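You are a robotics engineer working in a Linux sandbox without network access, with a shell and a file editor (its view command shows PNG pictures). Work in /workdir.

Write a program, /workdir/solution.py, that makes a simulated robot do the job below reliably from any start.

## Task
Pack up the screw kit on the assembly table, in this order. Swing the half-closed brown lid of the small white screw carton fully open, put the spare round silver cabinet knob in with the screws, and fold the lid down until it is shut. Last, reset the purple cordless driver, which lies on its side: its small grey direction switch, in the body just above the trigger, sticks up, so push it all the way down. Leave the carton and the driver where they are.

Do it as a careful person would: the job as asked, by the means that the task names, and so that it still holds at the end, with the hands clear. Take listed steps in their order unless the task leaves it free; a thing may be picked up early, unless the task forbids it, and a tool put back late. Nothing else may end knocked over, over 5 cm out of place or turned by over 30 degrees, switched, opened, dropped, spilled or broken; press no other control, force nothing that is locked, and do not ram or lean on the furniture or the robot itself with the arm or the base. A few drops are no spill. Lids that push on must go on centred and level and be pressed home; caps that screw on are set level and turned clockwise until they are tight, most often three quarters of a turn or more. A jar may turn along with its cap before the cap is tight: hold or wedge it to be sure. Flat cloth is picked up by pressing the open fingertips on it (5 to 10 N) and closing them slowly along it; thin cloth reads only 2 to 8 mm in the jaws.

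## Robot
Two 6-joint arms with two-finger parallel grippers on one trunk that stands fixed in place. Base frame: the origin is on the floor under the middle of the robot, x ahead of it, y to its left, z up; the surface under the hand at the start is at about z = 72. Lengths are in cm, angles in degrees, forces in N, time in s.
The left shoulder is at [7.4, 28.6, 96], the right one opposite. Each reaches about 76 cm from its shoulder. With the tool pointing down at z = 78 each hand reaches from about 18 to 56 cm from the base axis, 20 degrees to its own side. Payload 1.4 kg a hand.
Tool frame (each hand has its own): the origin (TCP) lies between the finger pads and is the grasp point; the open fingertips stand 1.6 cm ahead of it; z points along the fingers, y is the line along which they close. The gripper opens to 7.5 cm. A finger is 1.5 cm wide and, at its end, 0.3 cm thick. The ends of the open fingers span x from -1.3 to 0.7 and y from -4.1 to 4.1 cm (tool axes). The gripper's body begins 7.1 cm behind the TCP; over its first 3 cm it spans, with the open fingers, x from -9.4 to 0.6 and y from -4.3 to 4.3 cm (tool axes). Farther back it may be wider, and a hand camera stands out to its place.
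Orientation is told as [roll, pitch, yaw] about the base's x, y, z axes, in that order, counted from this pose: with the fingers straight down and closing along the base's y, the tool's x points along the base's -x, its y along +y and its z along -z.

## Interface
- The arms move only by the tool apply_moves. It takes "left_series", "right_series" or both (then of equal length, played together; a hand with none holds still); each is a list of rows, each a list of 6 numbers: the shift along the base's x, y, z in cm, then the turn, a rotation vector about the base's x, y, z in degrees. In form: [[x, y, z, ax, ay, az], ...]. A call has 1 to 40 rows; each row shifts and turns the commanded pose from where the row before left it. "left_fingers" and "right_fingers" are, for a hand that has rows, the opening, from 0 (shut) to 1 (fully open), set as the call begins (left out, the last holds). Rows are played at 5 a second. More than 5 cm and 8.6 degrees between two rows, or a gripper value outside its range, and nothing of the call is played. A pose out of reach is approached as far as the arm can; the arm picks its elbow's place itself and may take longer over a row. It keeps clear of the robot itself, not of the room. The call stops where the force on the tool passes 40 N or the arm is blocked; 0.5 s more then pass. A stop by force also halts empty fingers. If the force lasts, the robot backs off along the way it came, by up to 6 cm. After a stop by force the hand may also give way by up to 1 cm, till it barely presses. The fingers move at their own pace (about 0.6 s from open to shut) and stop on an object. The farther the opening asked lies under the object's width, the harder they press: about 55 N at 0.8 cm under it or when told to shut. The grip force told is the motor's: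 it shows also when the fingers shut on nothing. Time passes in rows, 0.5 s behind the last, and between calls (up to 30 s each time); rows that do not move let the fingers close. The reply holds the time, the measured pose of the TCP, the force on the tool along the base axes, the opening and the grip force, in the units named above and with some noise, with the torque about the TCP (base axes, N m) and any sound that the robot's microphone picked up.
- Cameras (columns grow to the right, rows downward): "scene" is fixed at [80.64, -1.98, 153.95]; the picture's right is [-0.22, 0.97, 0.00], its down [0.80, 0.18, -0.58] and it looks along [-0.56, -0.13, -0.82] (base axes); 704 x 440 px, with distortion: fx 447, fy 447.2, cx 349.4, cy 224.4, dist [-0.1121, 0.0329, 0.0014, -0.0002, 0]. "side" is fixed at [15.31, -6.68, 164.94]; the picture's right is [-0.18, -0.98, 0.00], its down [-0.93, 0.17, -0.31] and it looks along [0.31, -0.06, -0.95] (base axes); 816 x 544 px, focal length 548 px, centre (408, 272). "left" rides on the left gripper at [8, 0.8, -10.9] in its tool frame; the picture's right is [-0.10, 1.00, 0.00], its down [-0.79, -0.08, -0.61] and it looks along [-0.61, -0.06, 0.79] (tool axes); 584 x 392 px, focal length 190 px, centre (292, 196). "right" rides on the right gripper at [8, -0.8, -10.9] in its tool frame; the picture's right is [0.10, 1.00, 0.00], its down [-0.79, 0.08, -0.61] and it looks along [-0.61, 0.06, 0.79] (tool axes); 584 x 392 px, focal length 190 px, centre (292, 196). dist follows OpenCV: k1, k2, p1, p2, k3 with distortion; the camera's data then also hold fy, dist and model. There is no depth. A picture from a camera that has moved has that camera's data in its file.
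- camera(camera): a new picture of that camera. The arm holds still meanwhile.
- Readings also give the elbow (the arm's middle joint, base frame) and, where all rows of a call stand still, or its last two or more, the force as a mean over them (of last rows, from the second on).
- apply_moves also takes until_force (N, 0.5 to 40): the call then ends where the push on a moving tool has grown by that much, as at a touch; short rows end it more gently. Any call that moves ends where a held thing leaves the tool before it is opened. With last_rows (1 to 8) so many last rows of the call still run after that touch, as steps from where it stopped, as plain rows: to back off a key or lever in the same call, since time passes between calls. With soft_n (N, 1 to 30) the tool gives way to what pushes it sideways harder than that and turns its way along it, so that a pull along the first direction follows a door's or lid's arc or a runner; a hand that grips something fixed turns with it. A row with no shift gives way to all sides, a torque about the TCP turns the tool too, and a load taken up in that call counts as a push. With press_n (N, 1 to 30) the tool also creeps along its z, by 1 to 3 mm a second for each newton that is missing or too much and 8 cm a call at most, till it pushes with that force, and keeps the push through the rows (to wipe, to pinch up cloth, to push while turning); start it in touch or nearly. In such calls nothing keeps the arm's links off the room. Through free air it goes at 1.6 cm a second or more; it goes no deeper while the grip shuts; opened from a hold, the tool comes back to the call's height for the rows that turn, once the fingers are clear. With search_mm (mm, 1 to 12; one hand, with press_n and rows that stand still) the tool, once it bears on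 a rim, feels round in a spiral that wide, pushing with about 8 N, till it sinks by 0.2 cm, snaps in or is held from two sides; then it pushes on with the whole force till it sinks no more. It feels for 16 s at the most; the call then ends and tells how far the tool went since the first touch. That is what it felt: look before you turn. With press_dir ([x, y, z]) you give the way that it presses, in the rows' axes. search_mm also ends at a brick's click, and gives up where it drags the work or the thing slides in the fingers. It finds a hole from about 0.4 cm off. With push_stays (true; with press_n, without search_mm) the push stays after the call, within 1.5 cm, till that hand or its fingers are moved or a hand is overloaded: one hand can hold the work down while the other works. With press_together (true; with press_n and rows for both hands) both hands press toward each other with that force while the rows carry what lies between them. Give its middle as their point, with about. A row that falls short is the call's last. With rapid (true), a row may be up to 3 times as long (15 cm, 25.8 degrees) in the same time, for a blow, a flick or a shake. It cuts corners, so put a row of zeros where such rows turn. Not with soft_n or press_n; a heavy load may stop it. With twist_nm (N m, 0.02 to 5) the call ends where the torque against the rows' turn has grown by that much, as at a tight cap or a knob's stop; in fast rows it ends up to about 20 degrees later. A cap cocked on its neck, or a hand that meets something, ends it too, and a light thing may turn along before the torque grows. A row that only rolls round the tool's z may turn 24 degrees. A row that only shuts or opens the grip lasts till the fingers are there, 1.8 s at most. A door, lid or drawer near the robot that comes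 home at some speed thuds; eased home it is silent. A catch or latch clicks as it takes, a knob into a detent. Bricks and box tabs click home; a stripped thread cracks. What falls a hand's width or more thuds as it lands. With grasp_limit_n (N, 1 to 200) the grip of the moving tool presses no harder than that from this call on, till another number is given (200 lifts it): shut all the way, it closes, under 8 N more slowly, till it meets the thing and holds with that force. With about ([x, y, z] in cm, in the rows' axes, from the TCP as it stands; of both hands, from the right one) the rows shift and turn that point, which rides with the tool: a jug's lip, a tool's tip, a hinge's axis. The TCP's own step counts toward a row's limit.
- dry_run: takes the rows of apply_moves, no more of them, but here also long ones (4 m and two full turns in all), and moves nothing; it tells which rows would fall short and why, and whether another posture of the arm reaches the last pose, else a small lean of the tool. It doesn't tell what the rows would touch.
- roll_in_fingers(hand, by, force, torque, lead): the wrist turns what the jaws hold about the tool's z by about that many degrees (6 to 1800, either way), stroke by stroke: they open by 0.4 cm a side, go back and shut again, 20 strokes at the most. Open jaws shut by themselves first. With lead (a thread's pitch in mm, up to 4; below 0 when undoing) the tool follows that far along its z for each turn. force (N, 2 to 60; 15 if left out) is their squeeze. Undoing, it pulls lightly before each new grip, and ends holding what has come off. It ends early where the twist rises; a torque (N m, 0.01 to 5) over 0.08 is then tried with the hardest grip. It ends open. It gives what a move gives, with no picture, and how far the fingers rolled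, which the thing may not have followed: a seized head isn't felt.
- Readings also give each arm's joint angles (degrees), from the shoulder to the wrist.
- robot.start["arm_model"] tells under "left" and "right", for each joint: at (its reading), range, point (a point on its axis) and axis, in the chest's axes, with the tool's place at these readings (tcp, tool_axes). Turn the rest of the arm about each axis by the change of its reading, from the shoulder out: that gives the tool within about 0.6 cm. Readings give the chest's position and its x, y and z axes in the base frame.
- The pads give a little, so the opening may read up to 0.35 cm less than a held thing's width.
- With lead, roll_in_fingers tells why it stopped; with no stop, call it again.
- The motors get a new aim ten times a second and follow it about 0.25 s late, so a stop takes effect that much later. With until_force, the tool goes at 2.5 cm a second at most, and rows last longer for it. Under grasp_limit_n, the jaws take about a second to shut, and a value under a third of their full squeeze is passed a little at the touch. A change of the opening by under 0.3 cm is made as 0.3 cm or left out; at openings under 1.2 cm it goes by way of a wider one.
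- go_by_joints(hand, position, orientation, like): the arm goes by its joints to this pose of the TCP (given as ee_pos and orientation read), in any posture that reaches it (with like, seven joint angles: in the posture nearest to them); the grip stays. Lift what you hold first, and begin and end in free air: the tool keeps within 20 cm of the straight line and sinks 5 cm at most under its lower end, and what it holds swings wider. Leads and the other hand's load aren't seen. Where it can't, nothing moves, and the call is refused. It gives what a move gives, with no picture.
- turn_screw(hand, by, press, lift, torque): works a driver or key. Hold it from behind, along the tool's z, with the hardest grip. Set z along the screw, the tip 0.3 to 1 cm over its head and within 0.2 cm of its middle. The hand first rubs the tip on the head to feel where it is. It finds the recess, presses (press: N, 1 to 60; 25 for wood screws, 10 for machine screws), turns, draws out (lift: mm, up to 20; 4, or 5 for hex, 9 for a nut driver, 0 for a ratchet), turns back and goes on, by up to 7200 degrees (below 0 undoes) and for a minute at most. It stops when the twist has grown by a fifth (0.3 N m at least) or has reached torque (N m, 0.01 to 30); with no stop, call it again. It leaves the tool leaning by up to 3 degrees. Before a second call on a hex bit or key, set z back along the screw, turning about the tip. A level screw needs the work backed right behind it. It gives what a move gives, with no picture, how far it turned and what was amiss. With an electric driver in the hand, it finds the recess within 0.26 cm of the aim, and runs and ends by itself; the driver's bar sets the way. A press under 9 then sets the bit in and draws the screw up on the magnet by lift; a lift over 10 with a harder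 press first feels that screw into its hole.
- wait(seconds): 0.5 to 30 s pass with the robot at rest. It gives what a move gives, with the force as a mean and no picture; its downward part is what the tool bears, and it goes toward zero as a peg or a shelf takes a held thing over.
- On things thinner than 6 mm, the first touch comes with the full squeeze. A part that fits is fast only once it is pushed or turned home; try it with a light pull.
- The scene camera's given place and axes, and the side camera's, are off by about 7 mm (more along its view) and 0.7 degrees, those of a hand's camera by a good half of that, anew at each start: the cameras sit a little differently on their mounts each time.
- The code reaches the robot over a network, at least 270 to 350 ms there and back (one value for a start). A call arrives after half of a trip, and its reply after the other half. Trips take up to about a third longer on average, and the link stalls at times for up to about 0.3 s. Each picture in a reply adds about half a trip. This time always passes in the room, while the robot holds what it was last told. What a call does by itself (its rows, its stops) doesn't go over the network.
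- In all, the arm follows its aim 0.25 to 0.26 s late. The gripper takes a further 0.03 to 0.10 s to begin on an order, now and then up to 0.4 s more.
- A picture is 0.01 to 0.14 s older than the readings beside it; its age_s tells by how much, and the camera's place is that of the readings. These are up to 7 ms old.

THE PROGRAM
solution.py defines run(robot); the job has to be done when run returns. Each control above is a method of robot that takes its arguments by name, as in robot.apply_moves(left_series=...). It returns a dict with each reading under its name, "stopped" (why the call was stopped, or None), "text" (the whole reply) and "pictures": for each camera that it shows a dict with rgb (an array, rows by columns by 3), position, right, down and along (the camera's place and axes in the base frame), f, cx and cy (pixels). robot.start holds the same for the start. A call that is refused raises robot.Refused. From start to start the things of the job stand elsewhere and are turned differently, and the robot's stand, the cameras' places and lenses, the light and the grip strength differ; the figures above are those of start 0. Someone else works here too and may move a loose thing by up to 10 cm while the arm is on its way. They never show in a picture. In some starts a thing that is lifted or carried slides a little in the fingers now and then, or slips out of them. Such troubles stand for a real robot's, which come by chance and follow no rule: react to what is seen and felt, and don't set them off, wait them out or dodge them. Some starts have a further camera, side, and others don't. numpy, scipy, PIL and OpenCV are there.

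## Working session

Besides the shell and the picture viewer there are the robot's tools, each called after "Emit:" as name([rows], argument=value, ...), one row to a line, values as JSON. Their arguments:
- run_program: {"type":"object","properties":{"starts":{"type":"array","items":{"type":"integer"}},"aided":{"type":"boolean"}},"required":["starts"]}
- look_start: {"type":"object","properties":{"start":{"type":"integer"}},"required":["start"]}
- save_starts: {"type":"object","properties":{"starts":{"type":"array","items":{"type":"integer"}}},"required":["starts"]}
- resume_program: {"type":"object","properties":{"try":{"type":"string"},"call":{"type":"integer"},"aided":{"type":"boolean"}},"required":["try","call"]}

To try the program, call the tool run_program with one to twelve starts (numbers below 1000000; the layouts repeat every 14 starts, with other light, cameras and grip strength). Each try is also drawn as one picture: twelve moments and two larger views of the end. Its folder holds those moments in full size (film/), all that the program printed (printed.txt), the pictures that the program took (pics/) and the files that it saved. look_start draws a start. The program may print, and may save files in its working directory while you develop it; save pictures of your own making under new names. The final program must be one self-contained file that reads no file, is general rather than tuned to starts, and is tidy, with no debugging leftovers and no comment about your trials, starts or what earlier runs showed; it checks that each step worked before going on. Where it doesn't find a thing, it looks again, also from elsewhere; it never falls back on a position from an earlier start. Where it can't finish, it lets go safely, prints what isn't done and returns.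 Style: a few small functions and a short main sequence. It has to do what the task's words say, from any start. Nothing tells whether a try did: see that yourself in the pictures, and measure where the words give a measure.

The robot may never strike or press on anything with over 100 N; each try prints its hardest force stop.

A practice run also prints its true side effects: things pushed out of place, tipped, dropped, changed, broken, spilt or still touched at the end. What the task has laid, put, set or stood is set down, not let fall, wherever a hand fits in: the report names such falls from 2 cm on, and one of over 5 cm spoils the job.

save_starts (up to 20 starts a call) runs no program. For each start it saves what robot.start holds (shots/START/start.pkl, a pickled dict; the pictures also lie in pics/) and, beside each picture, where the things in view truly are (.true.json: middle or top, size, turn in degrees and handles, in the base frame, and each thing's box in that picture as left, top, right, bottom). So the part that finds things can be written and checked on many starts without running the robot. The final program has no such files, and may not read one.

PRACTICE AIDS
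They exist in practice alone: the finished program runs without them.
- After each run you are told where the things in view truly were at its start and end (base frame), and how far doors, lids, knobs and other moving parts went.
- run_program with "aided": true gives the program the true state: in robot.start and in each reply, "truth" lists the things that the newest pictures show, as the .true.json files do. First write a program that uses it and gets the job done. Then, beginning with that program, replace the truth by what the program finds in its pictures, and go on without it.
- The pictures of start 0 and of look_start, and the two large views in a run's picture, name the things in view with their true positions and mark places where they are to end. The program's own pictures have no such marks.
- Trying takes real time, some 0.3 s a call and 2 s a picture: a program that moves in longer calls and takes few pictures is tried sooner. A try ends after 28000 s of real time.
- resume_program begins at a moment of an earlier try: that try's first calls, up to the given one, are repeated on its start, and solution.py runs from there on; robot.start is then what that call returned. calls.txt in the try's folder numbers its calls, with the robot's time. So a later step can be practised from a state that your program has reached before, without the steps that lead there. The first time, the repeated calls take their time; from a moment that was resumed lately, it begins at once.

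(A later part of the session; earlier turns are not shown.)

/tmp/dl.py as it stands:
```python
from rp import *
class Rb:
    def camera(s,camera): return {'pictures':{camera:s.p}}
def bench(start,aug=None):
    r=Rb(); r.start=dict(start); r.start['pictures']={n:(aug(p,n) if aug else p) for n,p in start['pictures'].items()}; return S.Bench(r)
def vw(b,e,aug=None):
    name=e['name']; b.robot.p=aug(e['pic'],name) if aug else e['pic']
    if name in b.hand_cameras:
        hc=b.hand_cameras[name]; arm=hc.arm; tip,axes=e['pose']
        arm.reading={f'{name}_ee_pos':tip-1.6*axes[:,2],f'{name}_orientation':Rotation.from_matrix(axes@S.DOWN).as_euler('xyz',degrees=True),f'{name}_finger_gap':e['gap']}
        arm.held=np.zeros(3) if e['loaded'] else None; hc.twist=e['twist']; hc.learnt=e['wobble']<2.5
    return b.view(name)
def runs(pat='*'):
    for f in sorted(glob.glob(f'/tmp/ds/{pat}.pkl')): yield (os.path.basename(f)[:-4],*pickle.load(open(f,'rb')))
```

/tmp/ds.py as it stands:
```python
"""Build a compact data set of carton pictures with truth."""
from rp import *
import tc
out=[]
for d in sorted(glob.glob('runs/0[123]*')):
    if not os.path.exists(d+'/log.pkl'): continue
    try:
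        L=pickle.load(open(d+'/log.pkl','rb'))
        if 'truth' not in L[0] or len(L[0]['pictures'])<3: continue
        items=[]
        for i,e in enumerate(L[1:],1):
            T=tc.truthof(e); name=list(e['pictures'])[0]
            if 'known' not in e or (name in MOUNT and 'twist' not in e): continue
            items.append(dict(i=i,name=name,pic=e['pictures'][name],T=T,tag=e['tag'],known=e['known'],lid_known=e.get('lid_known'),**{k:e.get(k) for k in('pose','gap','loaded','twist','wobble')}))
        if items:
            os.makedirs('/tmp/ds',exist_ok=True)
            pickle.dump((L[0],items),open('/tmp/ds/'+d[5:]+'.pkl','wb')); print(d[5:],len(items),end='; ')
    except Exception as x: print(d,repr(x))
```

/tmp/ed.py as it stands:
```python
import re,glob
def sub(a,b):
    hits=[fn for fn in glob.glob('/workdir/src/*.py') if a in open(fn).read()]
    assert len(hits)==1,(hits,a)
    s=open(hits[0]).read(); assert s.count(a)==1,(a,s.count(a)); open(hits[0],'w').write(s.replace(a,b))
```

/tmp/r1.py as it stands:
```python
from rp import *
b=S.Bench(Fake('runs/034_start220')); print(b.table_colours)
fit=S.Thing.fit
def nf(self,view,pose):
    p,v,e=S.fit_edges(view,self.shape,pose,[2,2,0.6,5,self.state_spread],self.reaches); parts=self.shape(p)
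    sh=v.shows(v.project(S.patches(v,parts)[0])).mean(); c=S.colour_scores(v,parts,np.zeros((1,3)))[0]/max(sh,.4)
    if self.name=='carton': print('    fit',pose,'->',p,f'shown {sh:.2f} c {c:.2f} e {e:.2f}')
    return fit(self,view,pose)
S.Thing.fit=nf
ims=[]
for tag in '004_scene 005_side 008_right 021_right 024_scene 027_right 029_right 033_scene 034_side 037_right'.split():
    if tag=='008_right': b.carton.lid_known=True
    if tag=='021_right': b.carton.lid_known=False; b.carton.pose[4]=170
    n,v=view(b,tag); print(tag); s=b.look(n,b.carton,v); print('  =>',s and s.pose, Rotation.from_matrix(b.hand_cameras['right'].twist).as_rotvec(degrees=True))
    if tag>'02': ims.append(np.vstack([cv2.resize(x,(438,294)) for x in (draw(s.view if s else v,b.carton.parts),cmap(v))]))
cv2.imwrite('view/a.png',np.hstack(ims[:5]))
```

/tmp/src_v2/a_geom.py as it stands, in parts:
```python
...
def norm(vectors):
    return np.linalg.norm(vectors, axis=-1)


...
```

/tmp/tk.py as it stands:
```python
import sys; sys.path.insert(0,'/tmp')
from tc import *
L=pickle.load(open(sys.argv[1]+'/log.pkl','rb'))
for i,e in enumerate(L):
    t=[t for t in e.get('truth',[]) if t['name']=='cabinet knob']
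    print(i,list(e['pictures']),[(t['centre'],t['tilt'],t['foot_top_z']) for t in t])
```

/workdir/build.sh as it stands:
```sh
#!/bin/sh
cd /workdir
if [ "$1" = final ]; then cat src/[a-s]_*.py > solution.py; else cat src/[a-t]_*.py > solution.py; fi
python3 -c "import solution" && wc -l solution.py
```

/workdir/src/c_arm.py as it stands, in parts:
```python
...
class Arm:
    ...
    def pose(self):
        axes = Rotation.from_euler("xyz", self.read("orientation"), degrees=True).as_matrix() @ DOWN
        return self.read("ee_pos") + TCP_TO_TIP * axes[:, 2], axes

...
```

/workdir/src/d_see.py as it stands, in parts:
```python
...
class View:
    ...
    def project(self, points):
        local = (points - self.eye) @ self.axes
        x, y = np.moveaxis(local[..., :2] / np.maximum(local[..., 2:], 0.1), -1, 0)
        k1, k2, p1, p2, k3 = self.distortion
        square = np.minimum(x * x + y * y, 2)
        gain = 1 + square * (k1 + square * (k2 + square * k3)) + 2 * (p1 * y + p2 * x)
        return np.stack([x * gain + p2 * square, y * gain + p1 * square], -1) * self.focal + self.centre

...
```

```bash
cd /workdir && export OMP_NUM_THREADS=1 OPENBLAS_NUM_THREADS=1; python /tmp/bm.py n2 1 1.2; python /tmp/r1.py | grep -v '^    fit'
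```

```text
1.0 fixed same {'ok': 69, 'wrong': 2} colour p1/5/50 [0.57 0.64 0.76] edges [0.76 0.85 0.91] lid err p95 1.6
1.0 fixed other {'ok': 69, 'wrong': 2} colour p1/5/50 [0.58 0.63 0.77] edges [0.71 0.83 0.91] lid err p95 2.7
1.0 hand same {'ok': 153, 'wrong': 4} colour p1/5/50 [0.69 0.73 0.82] edges [0.75 0.79 0.9 ] lid err p95 5.9
1.0 hand other {'ok': 152, 'wrong': 5} colour p1/5/50 [0.67 0.74 0.82] edges [0.76 0.8  0.9 ] lid err p95 4.7
1.2 fixed same {'ok': 69, 'wrong': 2} colour p1/5/50 [0.59 0.63 0.76] edges [0.75 0.84 0.91] lid err p95 1.6
1.2 fixed other {'ok': 69, 'wrong': 2} colour p1/5/50 [0.58 0.63 0.76] edges [0.77 0.84 0.91] lid err p95 2.5
1.2 hand same {'ok': 152, 'wrong': 4, 'miss': 1} colour p1/5/50 [0.68 0.71 0.82] edges [0.75 0.78 0.89] lid err p95 4.6
1.2 hand other {'ok': 151, 'wrong': 5, 'miss': 1} colour p1/5/50 [0.65 0.72 0.82] edges [0.76 0.78 0.89] lid err p95 4.5
{'scene': array([ 5.24,  0.4 , -0.03], dtype=float32), 'side': array([ 5.11,  0.35, -0.04], dtype=float32), 'left': array([ 5.24,  0.32, -0.04], dtype=float32), 'right': array([ 5.29,  0.34, -0.03], dtype=float32)}
004_scene
  => None [0. 0. 0.]
005_side
  => [ 43.01  -7.77  72.15 347.36  39.9 ] [0. 0. 0.]
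008_right
  => [ 42.44  -7.12  71.31 348.9   39.9 ] [ 1.34  0.45 -0.25]
021_right
  => [ 42.28  -6.68  71.49 346.78 169.54] [ 0.41 -1.19  0.16]
024_scene
  => [ 42.6   -7.7   71.86 345.7  160.86] [ 0.41 -1.19  0.16]
027_right
  => [ 42.04  -6.29  72.02 346.71 168.93] [ 0.47 -1.23 -0.1 ]
029_right
  => [ 42.39  -7.49  71.58 346.71 169.82] [ 1.46 -1.05 -0.11]
033_scene
  => [ 42.6   -7.81  71.84 345.77 160.9 ] [ 1.46 -1.05 -0.11]
034_side
  => [ 41.86  -7.03  72.14 345.17 165.39] [ 1.46 -1.05 -0.11]
037_right
  => [ 42.61  -7.01  71.72 346.38 168.  ] [ 2.79 -1.83 -0.31]
```

Emit:
run_program(starts=[220,234,225,226,227,228,229], aided=true)

```text
start 220: the program ran to its end; ended at 242 s after 84 calls; force stops 0; side effects: none; picture: runs/035_start220/film.png
truly, at the start (base frame, cm): carton lid middle [42.3, -6.7, 83.1], turned to 39.8 degrees (shut 0.0, open 170.0); cabinet knob middle [59.6, 13.3, 73.3], turned -138.0 degrees; open screw carton middle [43.1, -6.9, 75.7], turned 168.0 degrees; cordless driver direction switch middle [62.2, -16.0, 75.5], slid to 0.8 (shut 0.0, open 0.8); carcass screw middle [43.5, -9.1, 72.8], turned 169.0 degrees; carcass screw middle [41.8, -6.8, 72.8], turned 166.0 degrees; carcass screw middle [43.2, -2.4, 72.8], turned 175.0 degrees; battery pack middle [59.0, -29.8, 75.7], turned -18.0 degrees; cordless driver middle [63.4, -19.2, 75.2], turned -18.0 degrees; cordless driver trigger middle [64.4, -18.4, 75.1], slid to -0.0 (shut 0.0, open 0.8); battery release button middle [64.5, -31.8, 75.7], turned to -0.0 degrees (shut 0.0, open 10.0)
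truly, at the end (base frame, cm): carton lid middle [42.4, -6.3, 79.6], turned to -0.0 degrees (shut 0.0, open 170.0); cabinet knob middle [42.9, -9.5, 74.1], turned 105.0 degrees; open screw carton middle [41.9, -6.2, 75.7], turned 166.0 degrees; cordless driver direction switch middle [62.2, -16.1, 74.7], slid to -0.0 (shut 0.0, open 0.8)
truly, parts that move: carton lid turns from 0 (shut) to 170 (open) degrees: 39.8 at the start, -0 to 170 on the way, -0 at the end; cordless driver direction switch slides from 0 (shut) to 8 (open) mm: 8 at the start, 0 to 8 on the way, -0 at the end; cordless driver trigger slides from 0 (shut) to 8 (open) mm: -0 at the start, -0 to -0 on the way, -0 at the end; battery release button turns from 0 (shut) to 10 (open) degrees: -0 at the start, -0 to -0 on the way, -0 at the end; cordless driver chuck turns from 0 (shut) to 360 (open) degrees: -0 at the start, -0 to -0 on the way, -0 at the end
   contents 1.40
   pressed [ 0.55  0.42 -0.19] [-1. -0. 12.]
All done.

start 234: the program ran to its end; ended at 284 s after 90 calls; force stops 0; side effects: none; picture: runs/035_start234/film.png
truly, at the start (base frame, cm): carton lid middle [42.3, -6.7, 83.1], turned to 39.8 degrees (shut 0.0, open 170.0); cabinet knob middle [59.6, 13.3, 73.3], turned -138.0 degrees; open screw carton middle [43.1, -6.9, 75.7], turned 168.0 degrees; cordless driver direction switch middle [62.2, -16.0, 75.5], slid to 0.8 (shut 0.0, open 0.8); carcass screw middle [43.5, -11.3, 72.8], turned 174.0 degrees; carcass screw middle [41.8, -6.8, 72.8], turned 166.0 degrees; carcass screw middle [43.5, -9.1, 72.8], turned 169.0 degrees; carcass screw middle [43.2, -2.4, 72.8], turned 175.0 degrees; carcass screw middle [44.5, -5.0, 72.8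], turned 173.0 degrees; battery pack middle [59.0, -29.7, 75.7], turned -18.0 degrees; cordless driver middle [63.5, -19.2, 75.2], turned -18.0 degrees; cordless driver trigger middle [64.4, -18.3, 75.1], slid to -0.0 (shut 0.0, open 0.8)
truly, at the end (base frame, cm): carton lid middle [42.8, -6.7, 79.6], turned to -0.0 degrees (shut 0.0, open 170.0); cabinet knob middle [39.0, -7.8, 74.2], turned 110.0 degrees; open screw carton middle [42.4, -6.6, 75.7], turned 167.0 degrees; cordless driver direction switch middle [62.2, -16.0, 74.7], slid to -0.0 (shut 0.0, open 0.8)
truly, parts that move: carton lid turns from 0 (shut) to 170 (open) degrees: 39.8 at the start, -0 to 170 on the way, -0 at the end; cordless driver direction switch slides from 0 (shut) to 8 (open) mm: 8 at the start, -0 to 8 on the way, -0 at the end; cordless driver trigger slides from 0 (shut) to 8 (open) mm: -0 at the start, -0 to -0 on the way, -0 at the end; battery release button turns from 0 (shut) to 10 (open) degrees: -0 at the start, -0 to -0 on the way, -0 at the end; cordless driver chuck turns from 0 (shut) to 360 (open) degrees: -0 at the start, -0 to -0 on the way, -0 at the end
Trouble: no hand can take the knob.
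   contents 1.44
   pressed [0.11 0.19 0.37] [-2.  0. 12.]
All done.

start 225: the program ran to its end; ended at 222 s after 81 calls; force stops 0; side effects: none; picture: runs/035_start225/film.png
truly, at the start (base frame, cm): carton lid middle [51.9, 4.5, 83.1], turned to 39.8 degrees (shut 0.0, open 170.0); cabinet knob middle [69.2, -0.9, 73.3], turned -121.0 degrees; open screw carton middle [51.8, 3.7, 75.7], turned 80.0 degrees; cordless driver direction switch middle [67.2, -16.0, 75.5], slid to 0.8 (shut 0.0, open 0.8); carcass screw middle [47.4, 3.1, 72.8], turned 87.0 degrees; carcass screw middle [49.6, 3.2, 72.8], turned 82.0 degrees; carcass screw middle [51.8, 5.1, 72.8], turned 78.0 degrees; carcass screw middle [53.7, 2.4, 72.8], turned 86.0 degrees; battery pack middle [64.0, -29.7, 75.7], turned -18.0 degrees
truly, at the end (base frame, cm): carton lid middle [51.5, 3.1, 79.6], turned to -0.0 degrees (shut 0.0, open 170.0); cabinet knob middle [52.4, 2.9, 74.1], turned -72.0 degrees; open screw carton middle [51.6, 3.6, 75.7], turned 81.0 degrees; cordless driver direction switch middle [67.5, -15.9, 74.7], slid to -0.0 (shut 0.0, open 0.8)
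truly, parts that move: carton lid turns from 0 (shut) to 170 (open) degrees: 39.8 at the start, -0 to 170 on the way, -0 at the end; cordless driver direction switch slides from 0 (shut) to 8 (open) mm: 8 at the start, -0 to 8 on the way, -0 at the end; cordless driver trigger slides from 0 (shut) to 8 (open) mm: -0 at the start, -0 to -0 on the way, -0 at the end; battery release button turns from 0 (shut) to 10 (open) degrees: -0 at the start, -0 to -0 on the way, -0 at the end; cordless driver chuck turns from 0 (shut) to 360 (open) degrees: -0 at the start, -0 to -0 on the way, -0 at the end
   contents 1.40
   pressed [ 0.9   0.61 -0.04] [ 0.  1. 11.]
All done.

start 226: the program ran to its end; ended at 205 s after 79 calls; force stops 0; side effects: none; picture: runs/035_start226/film.png
truly, at the start (base frame, cm): carton lid middle [39.0, 1.0, 83.1], turned to 39.8 degrees (shut 0.0, open 170.0); cabinet knob middle [60.0, 14.6, 73.3], turned 123.0 degrees; open screw carton middle [38.8, 1.8, 75.7], turned -76.0 degrees; cordless driver direction switch middle [62.2, -16.0, 75.5], slid to 0.8 (shut 0.0, open 0.8); carcass screw middle [36.5, 2.3, 72.8], turned -70.0 degrees; carcass screw middle [40.6, 3.1, 72.8], turned -74.0 degrees; carcass screw middle [42.6, 4.1, 72.8], turned -70.0 degrees; carcass screw middle [39.3, 0.6, 72.8], turned -78.0 degrees; battery pack middle [59.0, -29.7, 75.7], turned -18.0 degrees; cordless driver middle [63.5, -19.2, 75.2], turned -18.0 degrees; cordless driver trigger middle [64.4, -18.3, 75.1], slid to -0.0 (shut 0.0, open 0.8)
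truly, at the end (base frame, cm): carton lid middle [38.5, 2.7, 79.6], turned to -0.0 degrees (shut 0.0, open 170.0); cabinet knob middle [37.6, 1.7, 74.1], turned -172.0 degrees; open screw carton middle [38.6, 2.2, 75.7], turned -76.0 degrees; cordless driver direction switch middle [62.2, -16.0, 74.7], slid to -0.0 (shut 0.0, open 0.8)
truly, parts that move: carton lid turns from 0 (shut) to 170 (open) degrees: 39.8 at the start, -0 to 170 on the way, -0 at the end; cordless driver direction switch slides from 0 (shut) to 8 (open) mm: 8 at the start, -0 to 8 on the way, -0 at the end; cordless driver trigger slides from 0 (shut) to 8 (open) mm: -0 at the start, -0 to -0 on the way, -0 at the end; battery release button turns from 0 (shut) to 10 (open) degrees: -0 at the start, -0 to -0 on the way, -0 at the end; cordless driver chuck turns from 0 (shut) to 360 (open) degrees: -0 at the start, -0 to -0 on the way, -0 at the end
   contents 1.40
   pressed [ 0.24  0.16 -0.03] [-1. -1. 11.]
All done.

start 227: the program ran to its end; ended at 249 s after 87 calls; force stops 0; side effects: none; picture: runs/035_start227/film.png
truly, at the start (base frame, cm): carton lid middle [43.0, -12.1, 83.1], turned to 39.8 degrees (shut 0.0, open 170.0); cabinet knob middle [60.2, 17.1, 73.3], turned -13.0 degrees; open screw carton middle [42.9, -12.9, 75.7], turned 83.0 degrees; cordless driver direction switch middle [62.2, -16.0, 75.5], slid to 0.8 (shut 0.0, open 0.8); carcass screw middle [38.5, -13.7, 72.8], turned 89.0 degrees; carcass screw middle [40.7, -13.5, 72.8], turned 85.0 degrees; carcass screw middle [44.9, -14.1, 72.8], turned 88.0 degrees; carcass screw middle [42.9, -11.6, 72.8], turned 81.0 degrees; carcass screw middle [47.4, -12.6, 72.8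], turned 90.0 degrees; battery pack middle [59.0, -29.8, 75.7], turned -18.0 degrees; battery release button middle [64.5, -31.8, 75.7], turned to -0.0 degrees (shut 0.0, open 10.0); cordless driver middle [63.4, -19.2, 75.2], turned -18.0 degrees; cordless driver trigger middle [64.4, -18.4, 75.1], slid to -0.0 (shut 0.0, open 0.8)
truly, at the end (base frame, cm): carton lid middle [43.0, -13.2, 79.6], turned to -0.0 degrees (shut 0.0, open 170.0); cabinet knob middle [45.9, -15.1, 73.7], turned 35.0 degrees; open screw carton middle [43.0, -12.7, 75.7], turned 87.0 degrees; cordless driver direction switch middle [62.2, -16.1, 74.7], slid to -0.0 (shut 0.0, open 0.8)
truly, parts that move: carton lid turns from 0 (shut) to 170 (open) degrees: 39.8 at the start, -0 to 170 on the way, -0 at the end; cordless driver direction switch slides from 0 (shut) to 8 (open) mm: 8 at the start, -0 to 8 on the way, -0 at the end; battery release button turns from 0 (shut) to 10 (open) degrees: -0 at the start, -0 to -0 on the way, -0 at the end; cordless driver trigger slides from 0 (shut) to 8 (open) mm: -0 at the start, -0 to -0 on the way, -0 at the end; cordless driver chuck turns from 0 (shut) to 360 (open) degrees: -0 at the start, -0 to -0 on the way, 0 at the end
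   contents 1.44
   pressed [ 0.52  0.34 -0.19] [-2.  0. 12.]
All done.

start 228: the program ran to its end; ended at 238 s after 96 calls; force stops 0; side effects: none; picture: runs/035_start228/film.png
truly, at the start (base frame, cm): carton lid middle [40.6, 1.4, 83.1], turned to 39.8 degrees (shut 0.0, open 170.0); cabinet knob middle [48.4, 13.1, 73.3], turned -68.0 degrees; open screw carton middle [40.2, 0.7, 75.7], turned 61.0 degrees; cordless driver direction switch middle [62.2, -16.0, 75.5], slid to 0.8 (shut 0.0, open 0.8); carcass screw middle [35.8, 1.6, 72.8], turned 68.0 degrees; carcass screw middle [38.0, 1.0, 72.8], turned 63.0 degrees; carcass screw middle [40.7, 2.0, 72.8], turned 59.0 degrees; carcass screw middle [41.6, -1.1, 72.8], turned 67.0 degrees; carcass screw middle [44.5, -0.6, 72.8], turned 68.0 degrees; battery pack middle [59.0, -29.7, 75.7], turned -18.0 degrees; cordless driver middle [63.5, -19.2, 75.2], turned -18.0 degrees; cordless driver trigger middle [64.4, -18.3, 75.1], slid to -0.0 (shut 0.0, open 0.8)
truly, at the end (base frame, cm): carton lid middle [40.3, 0.2, 79.6], turned to -0.0 degrees (shut 0.0, open 170.0); cabinet knob middle [40.6, -0.5, 74.1], turned -31.0 degrees; open screw carton middle [40.5, 0.6, 75.7], turned 62.0 degrees; cordless driver direction switch middle [62.2, -16.0, 74.7], slid to -0.0 (shut 0.0, open 0.8)
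truly, parts that move: carton lid turns from 0 (shut) to 170 (open) degrees: 39.8 at the start, -0 to 170 on the way, -0 at the end; cordless driver direction switch slides from 0 (shut) to 8 (open) mm: 8 at the start, -0 to 8 on the way, -0 at the end; cordless driver trigger slides from 0 (shut) to 8 (open) mm: -0 at the start, -0 to -0 on the way, -0 at the end; cordless driver chuck turns from 0 (shut) to 360 (open) degrees: -0 at the start, -0 to -0 on the way, -0 at the end; battery release button turns from 0 (shut) to 10 (open) degrees: -0 at the start, -0 to -0 on the way, -0 at the end
move_knob_aside 11.3
   contents 1.34
   pressed [ 0.02 -0.   -0.1 ] [-0.  0. 12.]
All done.

start 229: the program ran to its end; ended at 267 s after 85 calls; force stops 0; side effects: none; picture: runs/035_start229/film.png
truly, at the start (base frame, cm): carton lid middle [45.6, -9.6, 83.1], turned to 39.8 degrees (shut 0.0, open 170.0); cabinet knob middle [57.6, 3.2, 73.3], turned -168.0 degrees; open screw carton middle [45.5, -10.4, 75.7], turned 84.0 degrees; cordless driver direction switch middle [62.2, -16.0, 75.5], slid to 0.8 (shut 0.0, open 0.8); carcass screw middle [41.1, -11.3, 72.8], turned 90.0 degrees; carcass screw middle [43.4, -11.0, 72.8], turned 86.0 degrees; carcass screw middle [47.5, -11.6, 72.8], turned 90.0 degrees; carcass screw middle [45.5, -9.1, 72.8], turned 82.0 degrees; battery pack middle [59.0, -29.8, 75.7], turned -18.0 degrees; cordless driver middle [63.4, -19.2, 75.2], turned -18.0 degrees; cordless driver trigger middle [64.4, -18.4, 75.1], slid to -0.0 (shut 0.0, open 0.8); battery release button middle [64.5, -31.8, 75.7], turned to -0.0 degrees (shut 0.0, open 10.0)
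truly, at the end (base frame, cm): carton lid middle [45.4, -11.2, 79.6], turned to -0.0 degrees (shut 0.0, open 170.0); cabinet knob middle [46.0, -13.6, 74.1], turned 68.0 degrees; open screw carton middle [45.4, -10.8, 75.7], turned 84.0 degrees; cordless driver direction switch middle [62.1, -16.1, 74.7], slid to -0.0 (shut 0.0, open 0.8)
truly, parts that move: carton lid turns from 0 (shut) to 170 (open) degrees: 39.8 at the start, -0 to 170 on the way, -0 at the end; cordless driver direction switch slides from 0 (shut) to 8 (open) mm: 8 at the start, -0 to 8 on the way, -0 at the end; cordless driver trigger slides from 0 (shut) to 8 (open) mm: -0 at the start, -0 to -0 on the way, -0 at the end; battery release button turns from 0 (shut) to 10 (open) degrees: -0 at the start, -0 to -0 on the way, -0 at the end; cordless driver chuck turns from 0 (shut) to 360 (open) degrees: -0 at the start, -0 to -0 on the way, -0 at the end
   contents 1.41
   pressed [ 0.14 -0.   -0.04] [-1.  0. 12.]
All done.
```

```bash
cd /workdir && sed -n 1,36p runs/035_start234/debug.txt | cut -c1-150; python /tmp/tk.py runs/035_start234 | head -14; grep -h "NOT SEEN\|STOP" runs/035_*/debug.txt | cut -c1-150
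```

```text
cameras ['scene', 'right', 'left', 'side']
  #1 scene carton [ 43.   -5.8  71.7 347.6  40.3] c0.64 e0.94 err [-0.1  1.1 -0.3 -0.4  0.5]
  #1 scene driver [ 61.8 -15.2  72.  341.8   0.8] c0.85 e0.85 err [-0.4  0.8  0.  -0.2  0. ]
  #1 scene knob [59.4 14.2 72.  -1.9 -0. ] c0.77 e0.90 err [-0.2  0.9 -0.  -1.9 -0. ]
sweep_lid 11.1
  #2 right carton [ 43.   -6.9  71.1 349.7  40.3] c0.85 e0.80 err [-0.1 -0.  -0.9  1.7  0.5]
  #3 right carton [ 42.2  -6.6  71.6 347.6 170.3] c0.73 e0.83 err [-0.2  0.2 -0.4  1.6  0.3]
pack_knob 44.7
pick_knob 44.7
  #4 left carton [ 42.1  -7.9  72.5 345.6 170. ] c0.73 e0.91 err [-0.3 -1.1  0.5 -0.4 -0. ]
  #4 left knob [ 56.4 -40.   72.  242.7 107. ] c0.73 e0.62 err [  -3.2  -53.3   -0.  -117.3  107. ]
Trouble: no hand can take the knob.
let_go 63.2
  #5 scene carton [ 41.6  -5.8  71.8 345.8 169.5] c0.71 e0.97 err [-0.8  1.  -0.2 -0.2 -0.5]
  #5 scene driver [ 61.8 -15.1  72.  341.8   0.8] c0.85 e0.88 err [-0.4  0.9  0.  -0.2  0. ]
  #6 right carton [ 42.5  -7.1  71.7 347.5 168.1] c0.68 e0.89 err [ 0.1 -0.3 -0.3  1.5 -1.9]
pack_knob 84.4
pick_knob 84.4
  #7 right knob NOT SEEN []
  #8 scene carton [ 41.2  -5.9  71.7 345.9 168.1] c0.65 e0.96 err [-1.2  0.9 -0.3 -0.1 -1.9]
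  #8 scene driver [ 61.8 -15.1  72.  341.8   0.8] c0.85 e0.86 err [-0.4  0.9  0.  -0.2  0. ]
  #8 scene knob [59.4 14.2 72.  -1.9 -0. ] c0.77 e0.90 err [-0.2  0.9 -0.  -1.9 -0. ]
  #9 left knob [59.8 13.4 72.5  2.  -0. ] c0.81 e0.83 err [ 0.2  0.1  0.5  2.  -0. ]
  #10 left carton [ 42.1  -7.9  72.7 346.1 168.1] c0.72 e0.80 err [-0.3 -1.1  0.7  0.1 -1.9]
set_down 124.4
knob_packed 141.4
  #11 left carton [ 42.4  -7.5  72.6 346.3 168.1] c0.77 e0.99 err [ 0.  -0.7  0.6  0.3 -1.9]
   contents 1.44
raise_lid 145.8
  #12 right carton [ 42.3  -7.3  71.2 346.9 168.1] c0.75 e0.88 err [-0.1 -0.5 -0.8  0.9 -1.9]
  #13 right carton [ 42.3  -6.8  71.4 347.7 130.6] c0.80 e0.94 err [-0.1 -0.1 -0.6  0.7 -0.5]
sweep_lid 184.9
  #14 left carton [ 41.7  -7.5  72.4 346.4 130.6] c0.75 e0.87 err [-0.7 -0.8  0.4 -0.6 -0.5]
  #15 left carton [ 42.2  -7.1  72.5 346.5  -0.6] c0.86 e0.83 err [-0.2 -0.5  0.5 -0.5 -0.6]
reset_switch 225.8
  #16 right driver [ 62.2 -15.8  71.3 342.7   0.8] c0.81 e0.87 err [ 0.   0.2 -0.7  0.7  0. ]
0 ['scene', 'right', 'left', 'side'] [([59.6, 13.3, 73.3], 0, [72.0, 74.7])]
1 ['scene'] [([59.6, 13.3, 73.3], 0, [72.0, 74.7])]
2 ['right'] [([59.6, 13.3, 73.3], 0, [72.0, 74.7])]
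3 ['right'] [([59.6, 13.3, 73.3], 0, [72.0, 74.7])]
4 ['left'] [([59.6, 13.3, 73.3], 0, [72.0, 74.7])]
5 ['scene'] [([59.6, 13.3, 73.3], 0, [72.0, 74.7])]
6 ['right'] [([59.6, 13.3, 73.3], 0, [72.0, 74.7])]
7 ['right'] [([59.6, 13.3, 73.3], 0, [72.0, 74.7])]
8 ['scene'] [([59.6, 13.3, 73.3], 0, [72.0, 74.7])]
9 ['left'] [([59.6, 13.3, 73.3], 0, [72.0, 74.7])]
10 ['left'] [([41.0, -6.6, 84.8], 16, [82.8, 86.7])]
11 ['left'] [([39.1, -7.9, 74.2], 23, [72.1, 76.4])]
12 ['right'] [([39.1, -7.9, 74.2], 23, [72.1, 76.4])]
13 ['right'] [([39.0, -7.8, 74.2], 21, [72.1, 76.3])]
  #1 scene carton NOT SEEN []
  #4 left knob NOT SEEN []
  #4 left knob NOT SEEN []
  #5 left knob NOT SEEN []
  #7 right knob NOT SEEN []
```

```bash
cd /workdir && sed -i "s#glob.glob('runs/0\[123\]\*')#glob.glob('runs/'+sys.argv[1])#" /tmp/ds.py && python /tmp/ds.py '035*' && cat > /tmp/r4.py <<'EOF'
from dl import *
for d,start,items in runs('035_start234'):
    b=bench(start); ims=[]
    for e in items[:7]:
        v=vw(b,e)
        if e['i'] in(1,4,7):
            im=v.rgb[...,::-1].copy(); px=v.project(np.array([56.4,-40,73.3])); cv2.circle(im,tuple(px.astype(int)),14,(0,0,255),1); ims.append(cv2.resize(im,(660,440)))
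            if e['i']==4: x,y=px.astype(int); z=cv2.resize(im[max(y-30,0):y+30,max(x-30,0):x+30],(440,440),interpolation=0)
    cv2.imwrite('view/a.png',np.vstack([np.hstack(ims[:2]),np.hstack([ims[2],z,z[:,:220]*0])]))
EOF
python /tmp/r4.py
```

```text
035_start220 15; 035_start225 13; 035_start226 14; 035_start227 15; 035_start228 17; 035_start229 16; 035_start234 18; 
```

View /workdir/view/a.png

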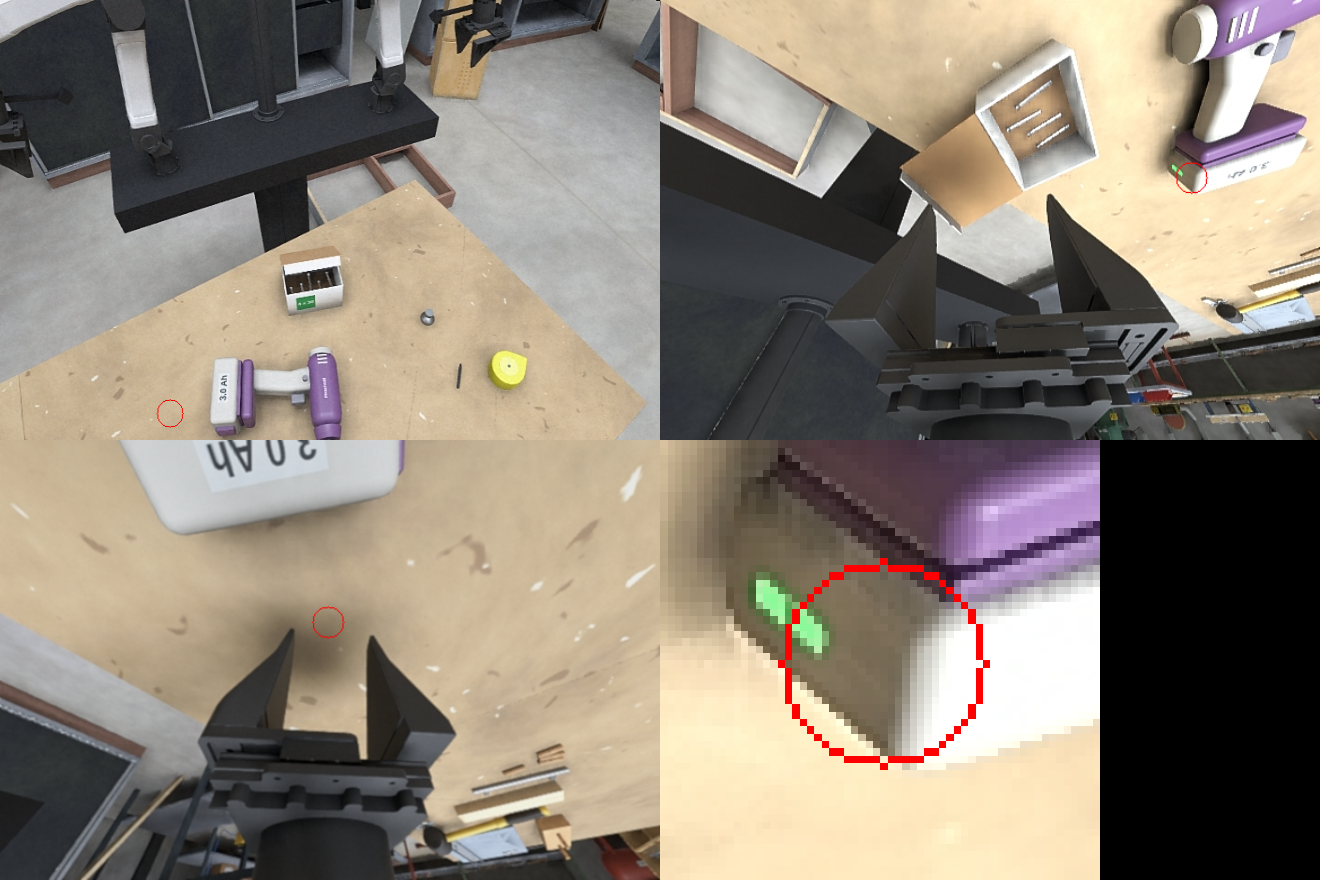

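```bash
cd /workdir && cat > /tmp/e5.py <<'EOF'
from ed import sub
sub('''        """Any grey spot is much like a knob, so the weaker its fit, the more table it needs round it."""
''','''        """Any grey spot is much like a knob: it has to lie near the last place, with table round it."""
        if self.pose is not None and norm(pose[:2] - self.pose[:2]) > 16:
            return None
''')
EOF
python /tmp/e5.py && ./build.sh
```

```text
1575 solution.py
```

Emit:
run_program(starts=[230,231,232,233,235,236,237,238], aided=true)

```text
start 230: the program ran to its end; ended at 228 s after 85 calls; force stops 0; side effects: none; picture: runs/036_start230/film.png
truly, at the start (base frame, cm): carton lid middle [41.9, 11.8, 83.1], turned to 39.8 degrees (shut 0.0, open 170.0); cabinet knob middle [63.7, -2.5, 73.3], turned -17.0 degrees; open screw carton middle [41.6, 12.5, 75.7], turned -65.0 degrees; cordless driver direction switch middle [62.2, -16.0, 75.5], slid to 0.8 (shut 0.0, open 0.8); carcass screw middle [39.3, 12.5, 72.8], turned -59.0 degrees; carcass screw middle [43.1, 14.2, 72.8], turned -63.0 degrees; carcass screw middle [42.3, 11.4, 72.8], turned -67.0 degrees; carcass screw middle [44.9, 15.5, 72.8], turned -58.0 degrees
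truly, at the end (base frame, cm): carton lid middle [41.9, 12.7, 79.6], turned to -0.0 degrees (shut 0.0, open 170.0); cabinet knob middle [43.9, 12.8, 74.0], turned 7.0 degrees; open screw carton middle [42.1, 12.3, 75.7], turned -68.0 degrees; cordless driver direction switch middle [62.2, -16.1, 74.7], slid to -0.0 (shut 0.0, open 0.8)
truly, parts that move: carton lid turns from 0 (shut) to 170 (open) degrees: 39.8 at the start, -0 to 170 on the way, -0 at the end; cordless driver direction switch slides from 0 (shut) to 8 (open) mm: 8 at the start, -0 to 8 on the way, -0 at the end; cordless driver trigger slides from 0 (shut) to 8 (open) mm: -0 at the start, -0 to -0 on the way, -0 at the end; cordless driver chuck turns from 0 (shut) to 360 (open) degrees: -0 at the start, -0 to -0 on the way, -0 at the end; battery release button turns from 0 (shut) to 10 (open) degrees: -0 at the start, -0 to -0 on the way, -0 at the end
   contents 1.41
   pressed [ 0.19  0.09 -0.03] [ 1.  1. 13.]
All done.

start 231: the program ran to its end; ended at 233 s after 84 calls; force stops 0; side effects: none; picture: runs/036_start231/film.png
truly, at the start (base frame, cm): carton lid middle [42.7, -10.4, 83.1], turned to 39.8 degrees (shut 0.0, open 170.0); cabinet knob middle [55.2, -8.5, 73.3], turned 69.0 degrees; open screw carton middle [43.1, -9.7, 75.7], turned -119.0 degrees; cordless driver direction switch middle [62.2, -21.0, 75.5], slid to 0.8 (shut 0.0, open 0.8); carcass screw middle [42.6, -10.9, 72.8], turned -121.0 degrees; carcass screw middle [41.7, -7.8, 72.8], turned -113.0 degrees; carcass screw middle [45.3, -9.9, 72.8], turned -117.0 degrees; carcass screw middle [47.5, -10.6, 72.8], turned -112.0 degrees; battery pack middle [59.0, -34.7,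 75.7], turned -18.0 degrees; cordless driver middle [63.5, -24.2, 75.2], turned -18.0 degrees; cordless driver trigger middle [64.4, -23.3, 75.1], slid to -0.0 (shut 0.0, open 0.8)
truly, at the end (base frame, cm): carton lid middle [43.6, -9.5, 79.6], turned to -0.0 degrees (shut 0.0, open 170.0); cabinet knob middle [42.6, -11.2, 74.5], turned 90.0 degrees; open screw carton middle [43.3, -9.9, 75.7], turned -124.0 degrees; cordless driver direction switch middle [62.2, -21.0, 74.7], slid to -0.0 (shut 0.0, open 0.8)
truly, parts that move: carton lid turns from 0 (shut) to 170 (open) degrees: 39.8 at the start, -0 to 170 on the way, -0 at the end; cordless driver direction switch slides from 0 (shut) to 8 (open) mm: 8 at the start, -0 to 8 on the way, -0 at the end; cordless driver trigger slides from 0 (shut) to 8 (open) mm: -0 at the start, -0 to -0 on the way, -0 at the end; cordless driver chuck turns from 0 (shut) to 360 (open) degrees: -0 at the start, -0 to -0 on the way, -0 at the end; battery release button turns from 0 (shut) to 10 (open) degrees: -0 at the start, -0 to -0 on the way, -0 at the end
   contents 1.44
   pressed [-0.17  0.   -0.16] [ 2.  0. 12.]
All done.

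start 232: the program ran to its end; ended at 219 s after 82 calls; force stops 0; side effects: none; picture: runs/036_start232/film.png
truly, at the start (base frame, cm): carton lid middle [37.4, -3.4, 83.1], turned to 39.8 degrees (shut 0.0, open 170.0); cabinet knob middle [60.7, -2.7, 73.3], turned 149.0 degrees; open screw carton middle [37.7, -4.1, 75.7], turned 114.0 degrees; cordless driver direction switch middle [62.2, -16.0, 75.5], slid to 0.8 (shut 0.0, open 0.8); carcass screw middle [37.0, -2.9, 72.8], turned 112.0 degrees; carcass screw middle [34.3, -7.1, 72.8], turned 121.0 degrees; carcass screw middle [36.2, -5.7, 72.8], turned 116.0 degrees; carcass screw middle [40.0, -4.1, 72.8], turned 120.0 degrees; battery pack middle [59.0, -29.7, 75.7], turned -18.0 degrees; cordless driver middle [63.5, -19.2, 75.2], turned -18.0 degrees; cordless driver trigger middle [64.4, -18.3, 75.1], slid to -0.0 (shut 0.0, open 0.8)
truly, at the end (base frame, cm): carton lid middle [38.1, -4.9, 79.6], turned to -0.0 degrees (shut 0.0, open 170.0); cabinet knob middle [39.0, -6.6, 74.0], turned 150.0 degrees; open screw carton middle [37.8, -4.5, 75.7], turned 118.0 degrees; cordless driver direction switch middle [62.2, -16.0, 74.7], slid to -0.0 (shut 0.0, open 0.8)
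truly, parts that move: carton lid turns from 0 (shut) to 170 (open) degrees: 39.8 at the start, -0 to 170 on the way, -0 at the end; cordless driver direction switch slides from 0 (shut) to 8 (open) mm: 8 at the start, -0 to 8 on the way, -0 at the end; cordless driver trigger slides from 0 (shut) to 8 (open) mm: -0 at the start, -0 to -0 on the way, -0 at the end; battery release button turns from 0 (shut) to 10 (open) degrees: -0 at the start, -0 to -0 on the way, -0 at the end; cordless driver chuck turns from 0 (shut) to 360 (open) degrees: -0 at the start, -0 to -0 on the way, -0 at the end
   contents 1.52
   pressed [ 0.12  0.09 -0.18] [-1. -0. 12.]
All done.

start 233: the program ran to its end; ended at 269 s after 102 calls; force stops 0; side effects: none; picture: runs/036_start233/film.png
truly, at the start (base frame, cm): carton lid middle [55.8, 2.9, 83.1], turned to 39.8 degrees (shut 0.0, open 170.0); cabinet knob middle [66.5, 9.6, 73.3], turned 90.0 degrees; open screw carton middle [55.9, 2.1, 75.7], turned 95.0 degrees; cordless driver direction switch middle [62.2, -16.0, 75.5], slid to 0.8 (shut 0.0, open 0.8); carcass screw middle [51.7, 0.4, 72.8], turned 101.0 degrees; carcass screw middle [53.9, 1.1, 72.8], turned 96.0 degrees; carcass screw middle [55.6, 3.4, 72.8], turned 93.0 degrees; battery pack middle [59.0, -29.7, 75.7], turned -18.0 degrees; cordless driver middle [63.5, -19.2, 75.2], turned -18.0 degrees; carcass screw middle [58.1, 1.3, 72.8], turned 100.0 degrees; cordless driver trigger middle [64.4, -18.3, 75.1], slid to -0.0 (shut 0.0, open 0.8); carcass screw middle [60.2, 3.4, 72.8], turned 102.0 degrees
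truly, at the end (base frame, cm): carton lid middle [56.8, 1.4, 79.6], turned to -0.0 degrees (shut 0.0, open 170.0); cabinet knob middle [57.5, -0.4, 74.0], turned 17.0 degrees; open screw carton middle [56.8, 1.9, 75.7], turned 92.0 degrees; cordless driver direction switch middle [62.2, -16.0, 74.7], slid to -0.0 (shut 0.0, open 0.8)
truly, parts that move: carton lid turns from 0 (shut) to 170 (open) degrees: 39.8 at the start, -0 to 170 on the way, -0 at the end; cordless driver direction switch slides from 0 (shut) to 8 (open) mm: 8 at the start, -0 to 8 on the way, -0 at the end; cordless driver trigger slides from 0 (shut) to 8 (open) mm: -0 at the start, -0 to -0 on the way, -0 at the end; cordless driver chuck turns from 0 (shut) to 360 (open) degrees: -0 at the start, -0 to -0 on the way, -0 at the end; battery release button turns from 0 (shut) to 10 (open) degrees: -0 at the start, -0 to -0 on the way, -0 at the end
move_knob_aside 10.7
   contents 1.40
   pressed [0.01 0.03 0.1 ] [-1. -1. 12.]
All done.

start 235: the program ran to its end; ended at 229 s after 85 calls; force stops 0; side effects: none; picture: runs/036_start235/film.png
truly, at the start (base frame, cm): carton lid middle [44.9, -11.9, 83.1], turned to 39.8 degrees (shut 0.0, open 170.0); cabinet knob middle [46.5, 8.3, 73.3], turned 146.0 degrees; open screw carton middle [44.1, -12.1, 75.7], turned 11.0 degrees; cordless driver direction switch middle [62.2, -16.0, 75.5], slid to 0.8 (shut 0.0, open 0.8); carcass screw middle [42.8, -10.2, 72.8], turned 13.0 degrees; carcass screw middle [41.9, -8.2, 72.8], turned 18.0 degrees; carcass screw middle [45.9, -16.2, 72.8], turned 19.0 degrees; carcass screw middle [45.4, -11.6, 72.8], turned 9.0 degrees; battery pack middle [59.0,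 -29.7, 75.7], turned -18.0 degrees; cordless driver middle [63.5, -19.2, 75.2], turned -18.0 degrees; cordless driver trigger middle [64.4, -18.3, 75.1], slid to -0.0 (shut 0.0, open 0.8)
truly, at the end (base frame, cm): carton lid middle [42.7, -12.4, 79.6], turned to -0.0 degrees (shut 0.0, open 170.0); cabinet knob middle [44.3, -15.5, 73.7], turned -176.0 degrees; open screw carton middle [43.1, -12.3, 75.7], turned 11.0 degrees; cordless driver direction switch middle [62.2, -16.0, 74.7], slid to -0.0 (shut 0.0, open 0.8)
truly, parts that move: carton lid turns from 0 (shut) to 170 (open) degrees: 39.8 at the start, -0 to 170 on the way, -0 at the end; cordless driver direction switch slides from 0 (shut) to 8 (open) mm: 8 at the start, -0 to 8 on the way, -0 at the end; cordless driver trigger slides from 0 (shut) to 8 (open) mm: -0 at the start, -0 to -0 on the way, -0 at the end; battery release button turns from 0 (shut) to 10 (open) degrees: -0 at the start, -0 to -0 on the way, -0 at the end; cordless driver chuck turns from 0 (shut) to 360 (open) degrees: -0 at the start, -0 to -0 on the way, -0 at the end
   contents 1.46
   pressed [ 0.24  0.15 -0.  ] [ 1. -0. 13.]
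All done.

start 236: the program ran to its end; ended at 200 s after 78 calls; force stops 0; side effects: none; picture: runs/036_start236/film.png
truly, at the start (base frame, cm): carton lid middle [38.0, 5.3, 83.1], turned to 39.8 degrees (shut 0.0, open 170.0); cabinet knob middle [59.6, 10.5, 73.3], turned 102.0 degrees; open screw carton middle [37.5, 5.9, 75.7], turned -47.0 degrees; cordless driver direction switch middle [62.2, -16.0, 75.5], slid to 0.8 (shut 0.0, open 0.8); carcass screw middle [38.4, 7.9, 72.8], turned -45.0 degrees; carcass screw middle [39.7, 9.8, 72.8], turned -41.0 degrees; carcass screw middle [35.3, 5.2, 72.8], turned -41.0 degrees; carcass screw middle [38.5, 5.1, 72.8], turned -49.0 degrees; carcass screw middle [34.9, 2.3, 72.8], turned -40.0 degrees; battery pack middle [59.0, -29.7, 75.7], turned -18.0 degrees; cordless driver middle [63.5, -19.2, 75.2], turned -18.0 degrees; cordless driver trigger middle [64.4, -18.3, 75.1], slid to -0.0 (shut 0.0, open 0.8)
truly, at the end (base frame, cm): carton lid middle [37.3, 6.2, 79.6], turned to -0.0 degrees (shut 0.0, open 170.0); cabinet knob middle [36.7, 4.7, 73.7], turned 43.0 degrees; open screw carton middle [37.7, 5.9, 75.7], turned -48.0 degrees; cordless driver direction switch middle [62.2, -16.0, 74.7], slid to -0.0 (shut 0.0, open 0.8)
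truly, parts that move: carton lid turns from 0 (shut) to 170 (open) degrees: 39.8 at the start, -0 to 170 on the way, -0 at the end; cordless driver direction switch slides from 0 (shut) to 8 (open) mm: 8 at the start, -0 to 8 on the way, -0 at the end; cordless driver trigger slides from 0 (shut) to 8 (open) mm: -0 at the start, -0 to -0 on the way, -0 at the end; cordless driver chuck turns from 0 (shut) to 360 (open) degrees: -0 at the start, -0 to -0 on the way, -0 at the end; battery release button turns from 0 (shut) to 10 (open) degrees: -0 at the start, -0 to -0 on the way, -0 at the end
   contents 1.40
   pressed [0.07 0.06 0.05] [-1.  0. 12.]
All done.

start 237: the program ran to its end; ended at 206 s after 79 calls; force stops 0; side effects: none; picture: runs/036_start237/film.png
truly, at the start (base frame, cm): carton lid middle [35.6, 1.6, 83.1], turned to 39.8 degrees (shut 0.0, open 170.0); cabinet knob middle [58.8, 6.2, 73.3], turned -127.0 degrees; open screw carton middle [35.1, 1.0, 75.7], turned 53.0 degrees; cordless driver direction switch middle [62.2, -21.0, 75.5], slid to 0.8 (shut 0.0, open 0.8); carcass screw middle [30.9, 2.5, 72.8], turned 59.0 degrees; carcass screw middle [32.9, 1.6, 72.8], turned 55.0 degrees; carcass screw middle [35.8, 2.2, 72.8], turned 51.0 degrees; carcass screw middle [36.2, -1.0, 72.8], turned 59.0 degrees; carcass screw middle [39.1, -0.9, 72.8], turned 60.0 degrees; cordless driver middle [63.5, -24.2, 75.2], turned -18.0 degrees; battery pack middle [59.0, -34.7, 75.7], turned -18.0 degrees; cordless driver trigger middle [64.4, -23.3, 75.1], slid to -0.0 (shut 0.0, open 0.8)
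truly, at the end (base frame, cm): carton lid middle [34.9, 0.4, 79.6], turned to -0.0 degrees (shut 0.0, open 170.0); cabinet knob middle [35.1, 0.1, 74.0], turned -162.0 degrees; open screw carton middle [35.1, 0.8, 75.7], turned 55.0 degrees; cordless driver direction switch middle [62.2, -21.0, 74.7], slid to -0.0 (shut 0.0, open 0.8)
truly, parts that move: carton lid turns from 0 (shut) to 170 (open) degrees: 39.8 at the start, -0 to 170 on the way, -0 at the end; cordless driver direction switch slides from 0 (shut) to 8 (open) mm: 8 at the start, -0 to 8 on the way, -0 at the end; cordless driver trigger slides from 0 (shut) to 8 (open) mm: -0 at the start, -0 to -0 on the way, -0 at the end; cordless driver chuck turns from 0 (shut) to 360 (open) degrees: -0 at the start, -0 to -0 on the way, -0 at the end; battery release button turns from 0 (shut) to 10 (open) degrees: -0 at the start, -0 to -0 on the way, -0 at the end
   contents 1.34
   pressed [ 0.14  0.06 -0.19] [ 3.  1. 13.]
All done.

start 238: the program ran to its end; ended at 191 s after 78 calls; force stops 0; side effects: none; picture: runs/036_start238/film.png
truly, at the start (base frame, cm): carton lid middle [37.1, -11.3, 83.1], turned to 39.8 degrees (shut 0.0, open 170.0); cabinet knob middle [54.2, -2.0, 73.3], turned 173.0 degrees; open screw carton middle [37.0, -10.5, 75.7], turned -84.0 degrees; cordless driver direction switch middle [62.2, -16.0, 75.5], slid to 0.8 (shut 0.0, open 0.8); carcass screw middle [32.7, -11.9, 72.8], turned -77.0 degrees; carcass screw middle [34.8, -9.8, 72.8], turned -78.0 degrees; carcass screw middle [37.3, -11.8, 72.8], turned -86.0 degrees; carcass screw middle [39.0, -9.4, 72.8], turned -82.0 degrees; carcass screw middle [41.1, -8.7, 72.8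], turned -78.0 degrees; battery pack middle [59.0, -29.8, 75.7], turned -18.0 degrees; battery release button middle [64.5, -31.8, 75.7], turned to -0.0 degrees (shut 0.0, open 10.0); cordless driver middle [63.4, -19.2, 75.2], turned -18.0 degrees; cordless driver trigger middle [64.4, -18.4, 75.1], slid to -0.0 (shut 0.0, open 0.8)
truly, at the end (base frame, cm): carton lid middle [37.1, -10.0, 79.6], turned to -0.0 degrees (shut 0.0, open 170.0); cabinet knob middle [35.9, -9.4, 74.2], turned 168.0 degrees; open screw carton middle [37.1, -10.4, 75.7], turned -86.0 degrees; cordless driver direction switch middle [62.2, -16.1, 74.7], slid to -0.0 (shut 0.0, open 0.8)
truly, parts that move: carton lid turns from 0 (shut) to 170 (open) degrees: 39.8 at the start, -0 to 170 on the way, -0 at the end; cordless driver direction switch slides from 0 (shut) to 8 (open) mm: 8 at the start, -0 to 8 on the way, -0 at the end; battery release button turns from 0 (shut) to 10 (open) degrees: -0 at the start, -0 to -0 on the way, -0 at the end; cordless driver trigger slides from 0 (shut) to 8 (open) mm: -0 at the start, -0 to -0 on the way, -0 at the end; cordless driver chuck turns from 0 (shut) to 360 (open) degrees: -0 at the start, -0 to -0 on the way, -0 at the end
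   contents 1.44
   pressed [-0.03  0.12 -0.1 ] [ 1. -1. 12.]
All done.
```

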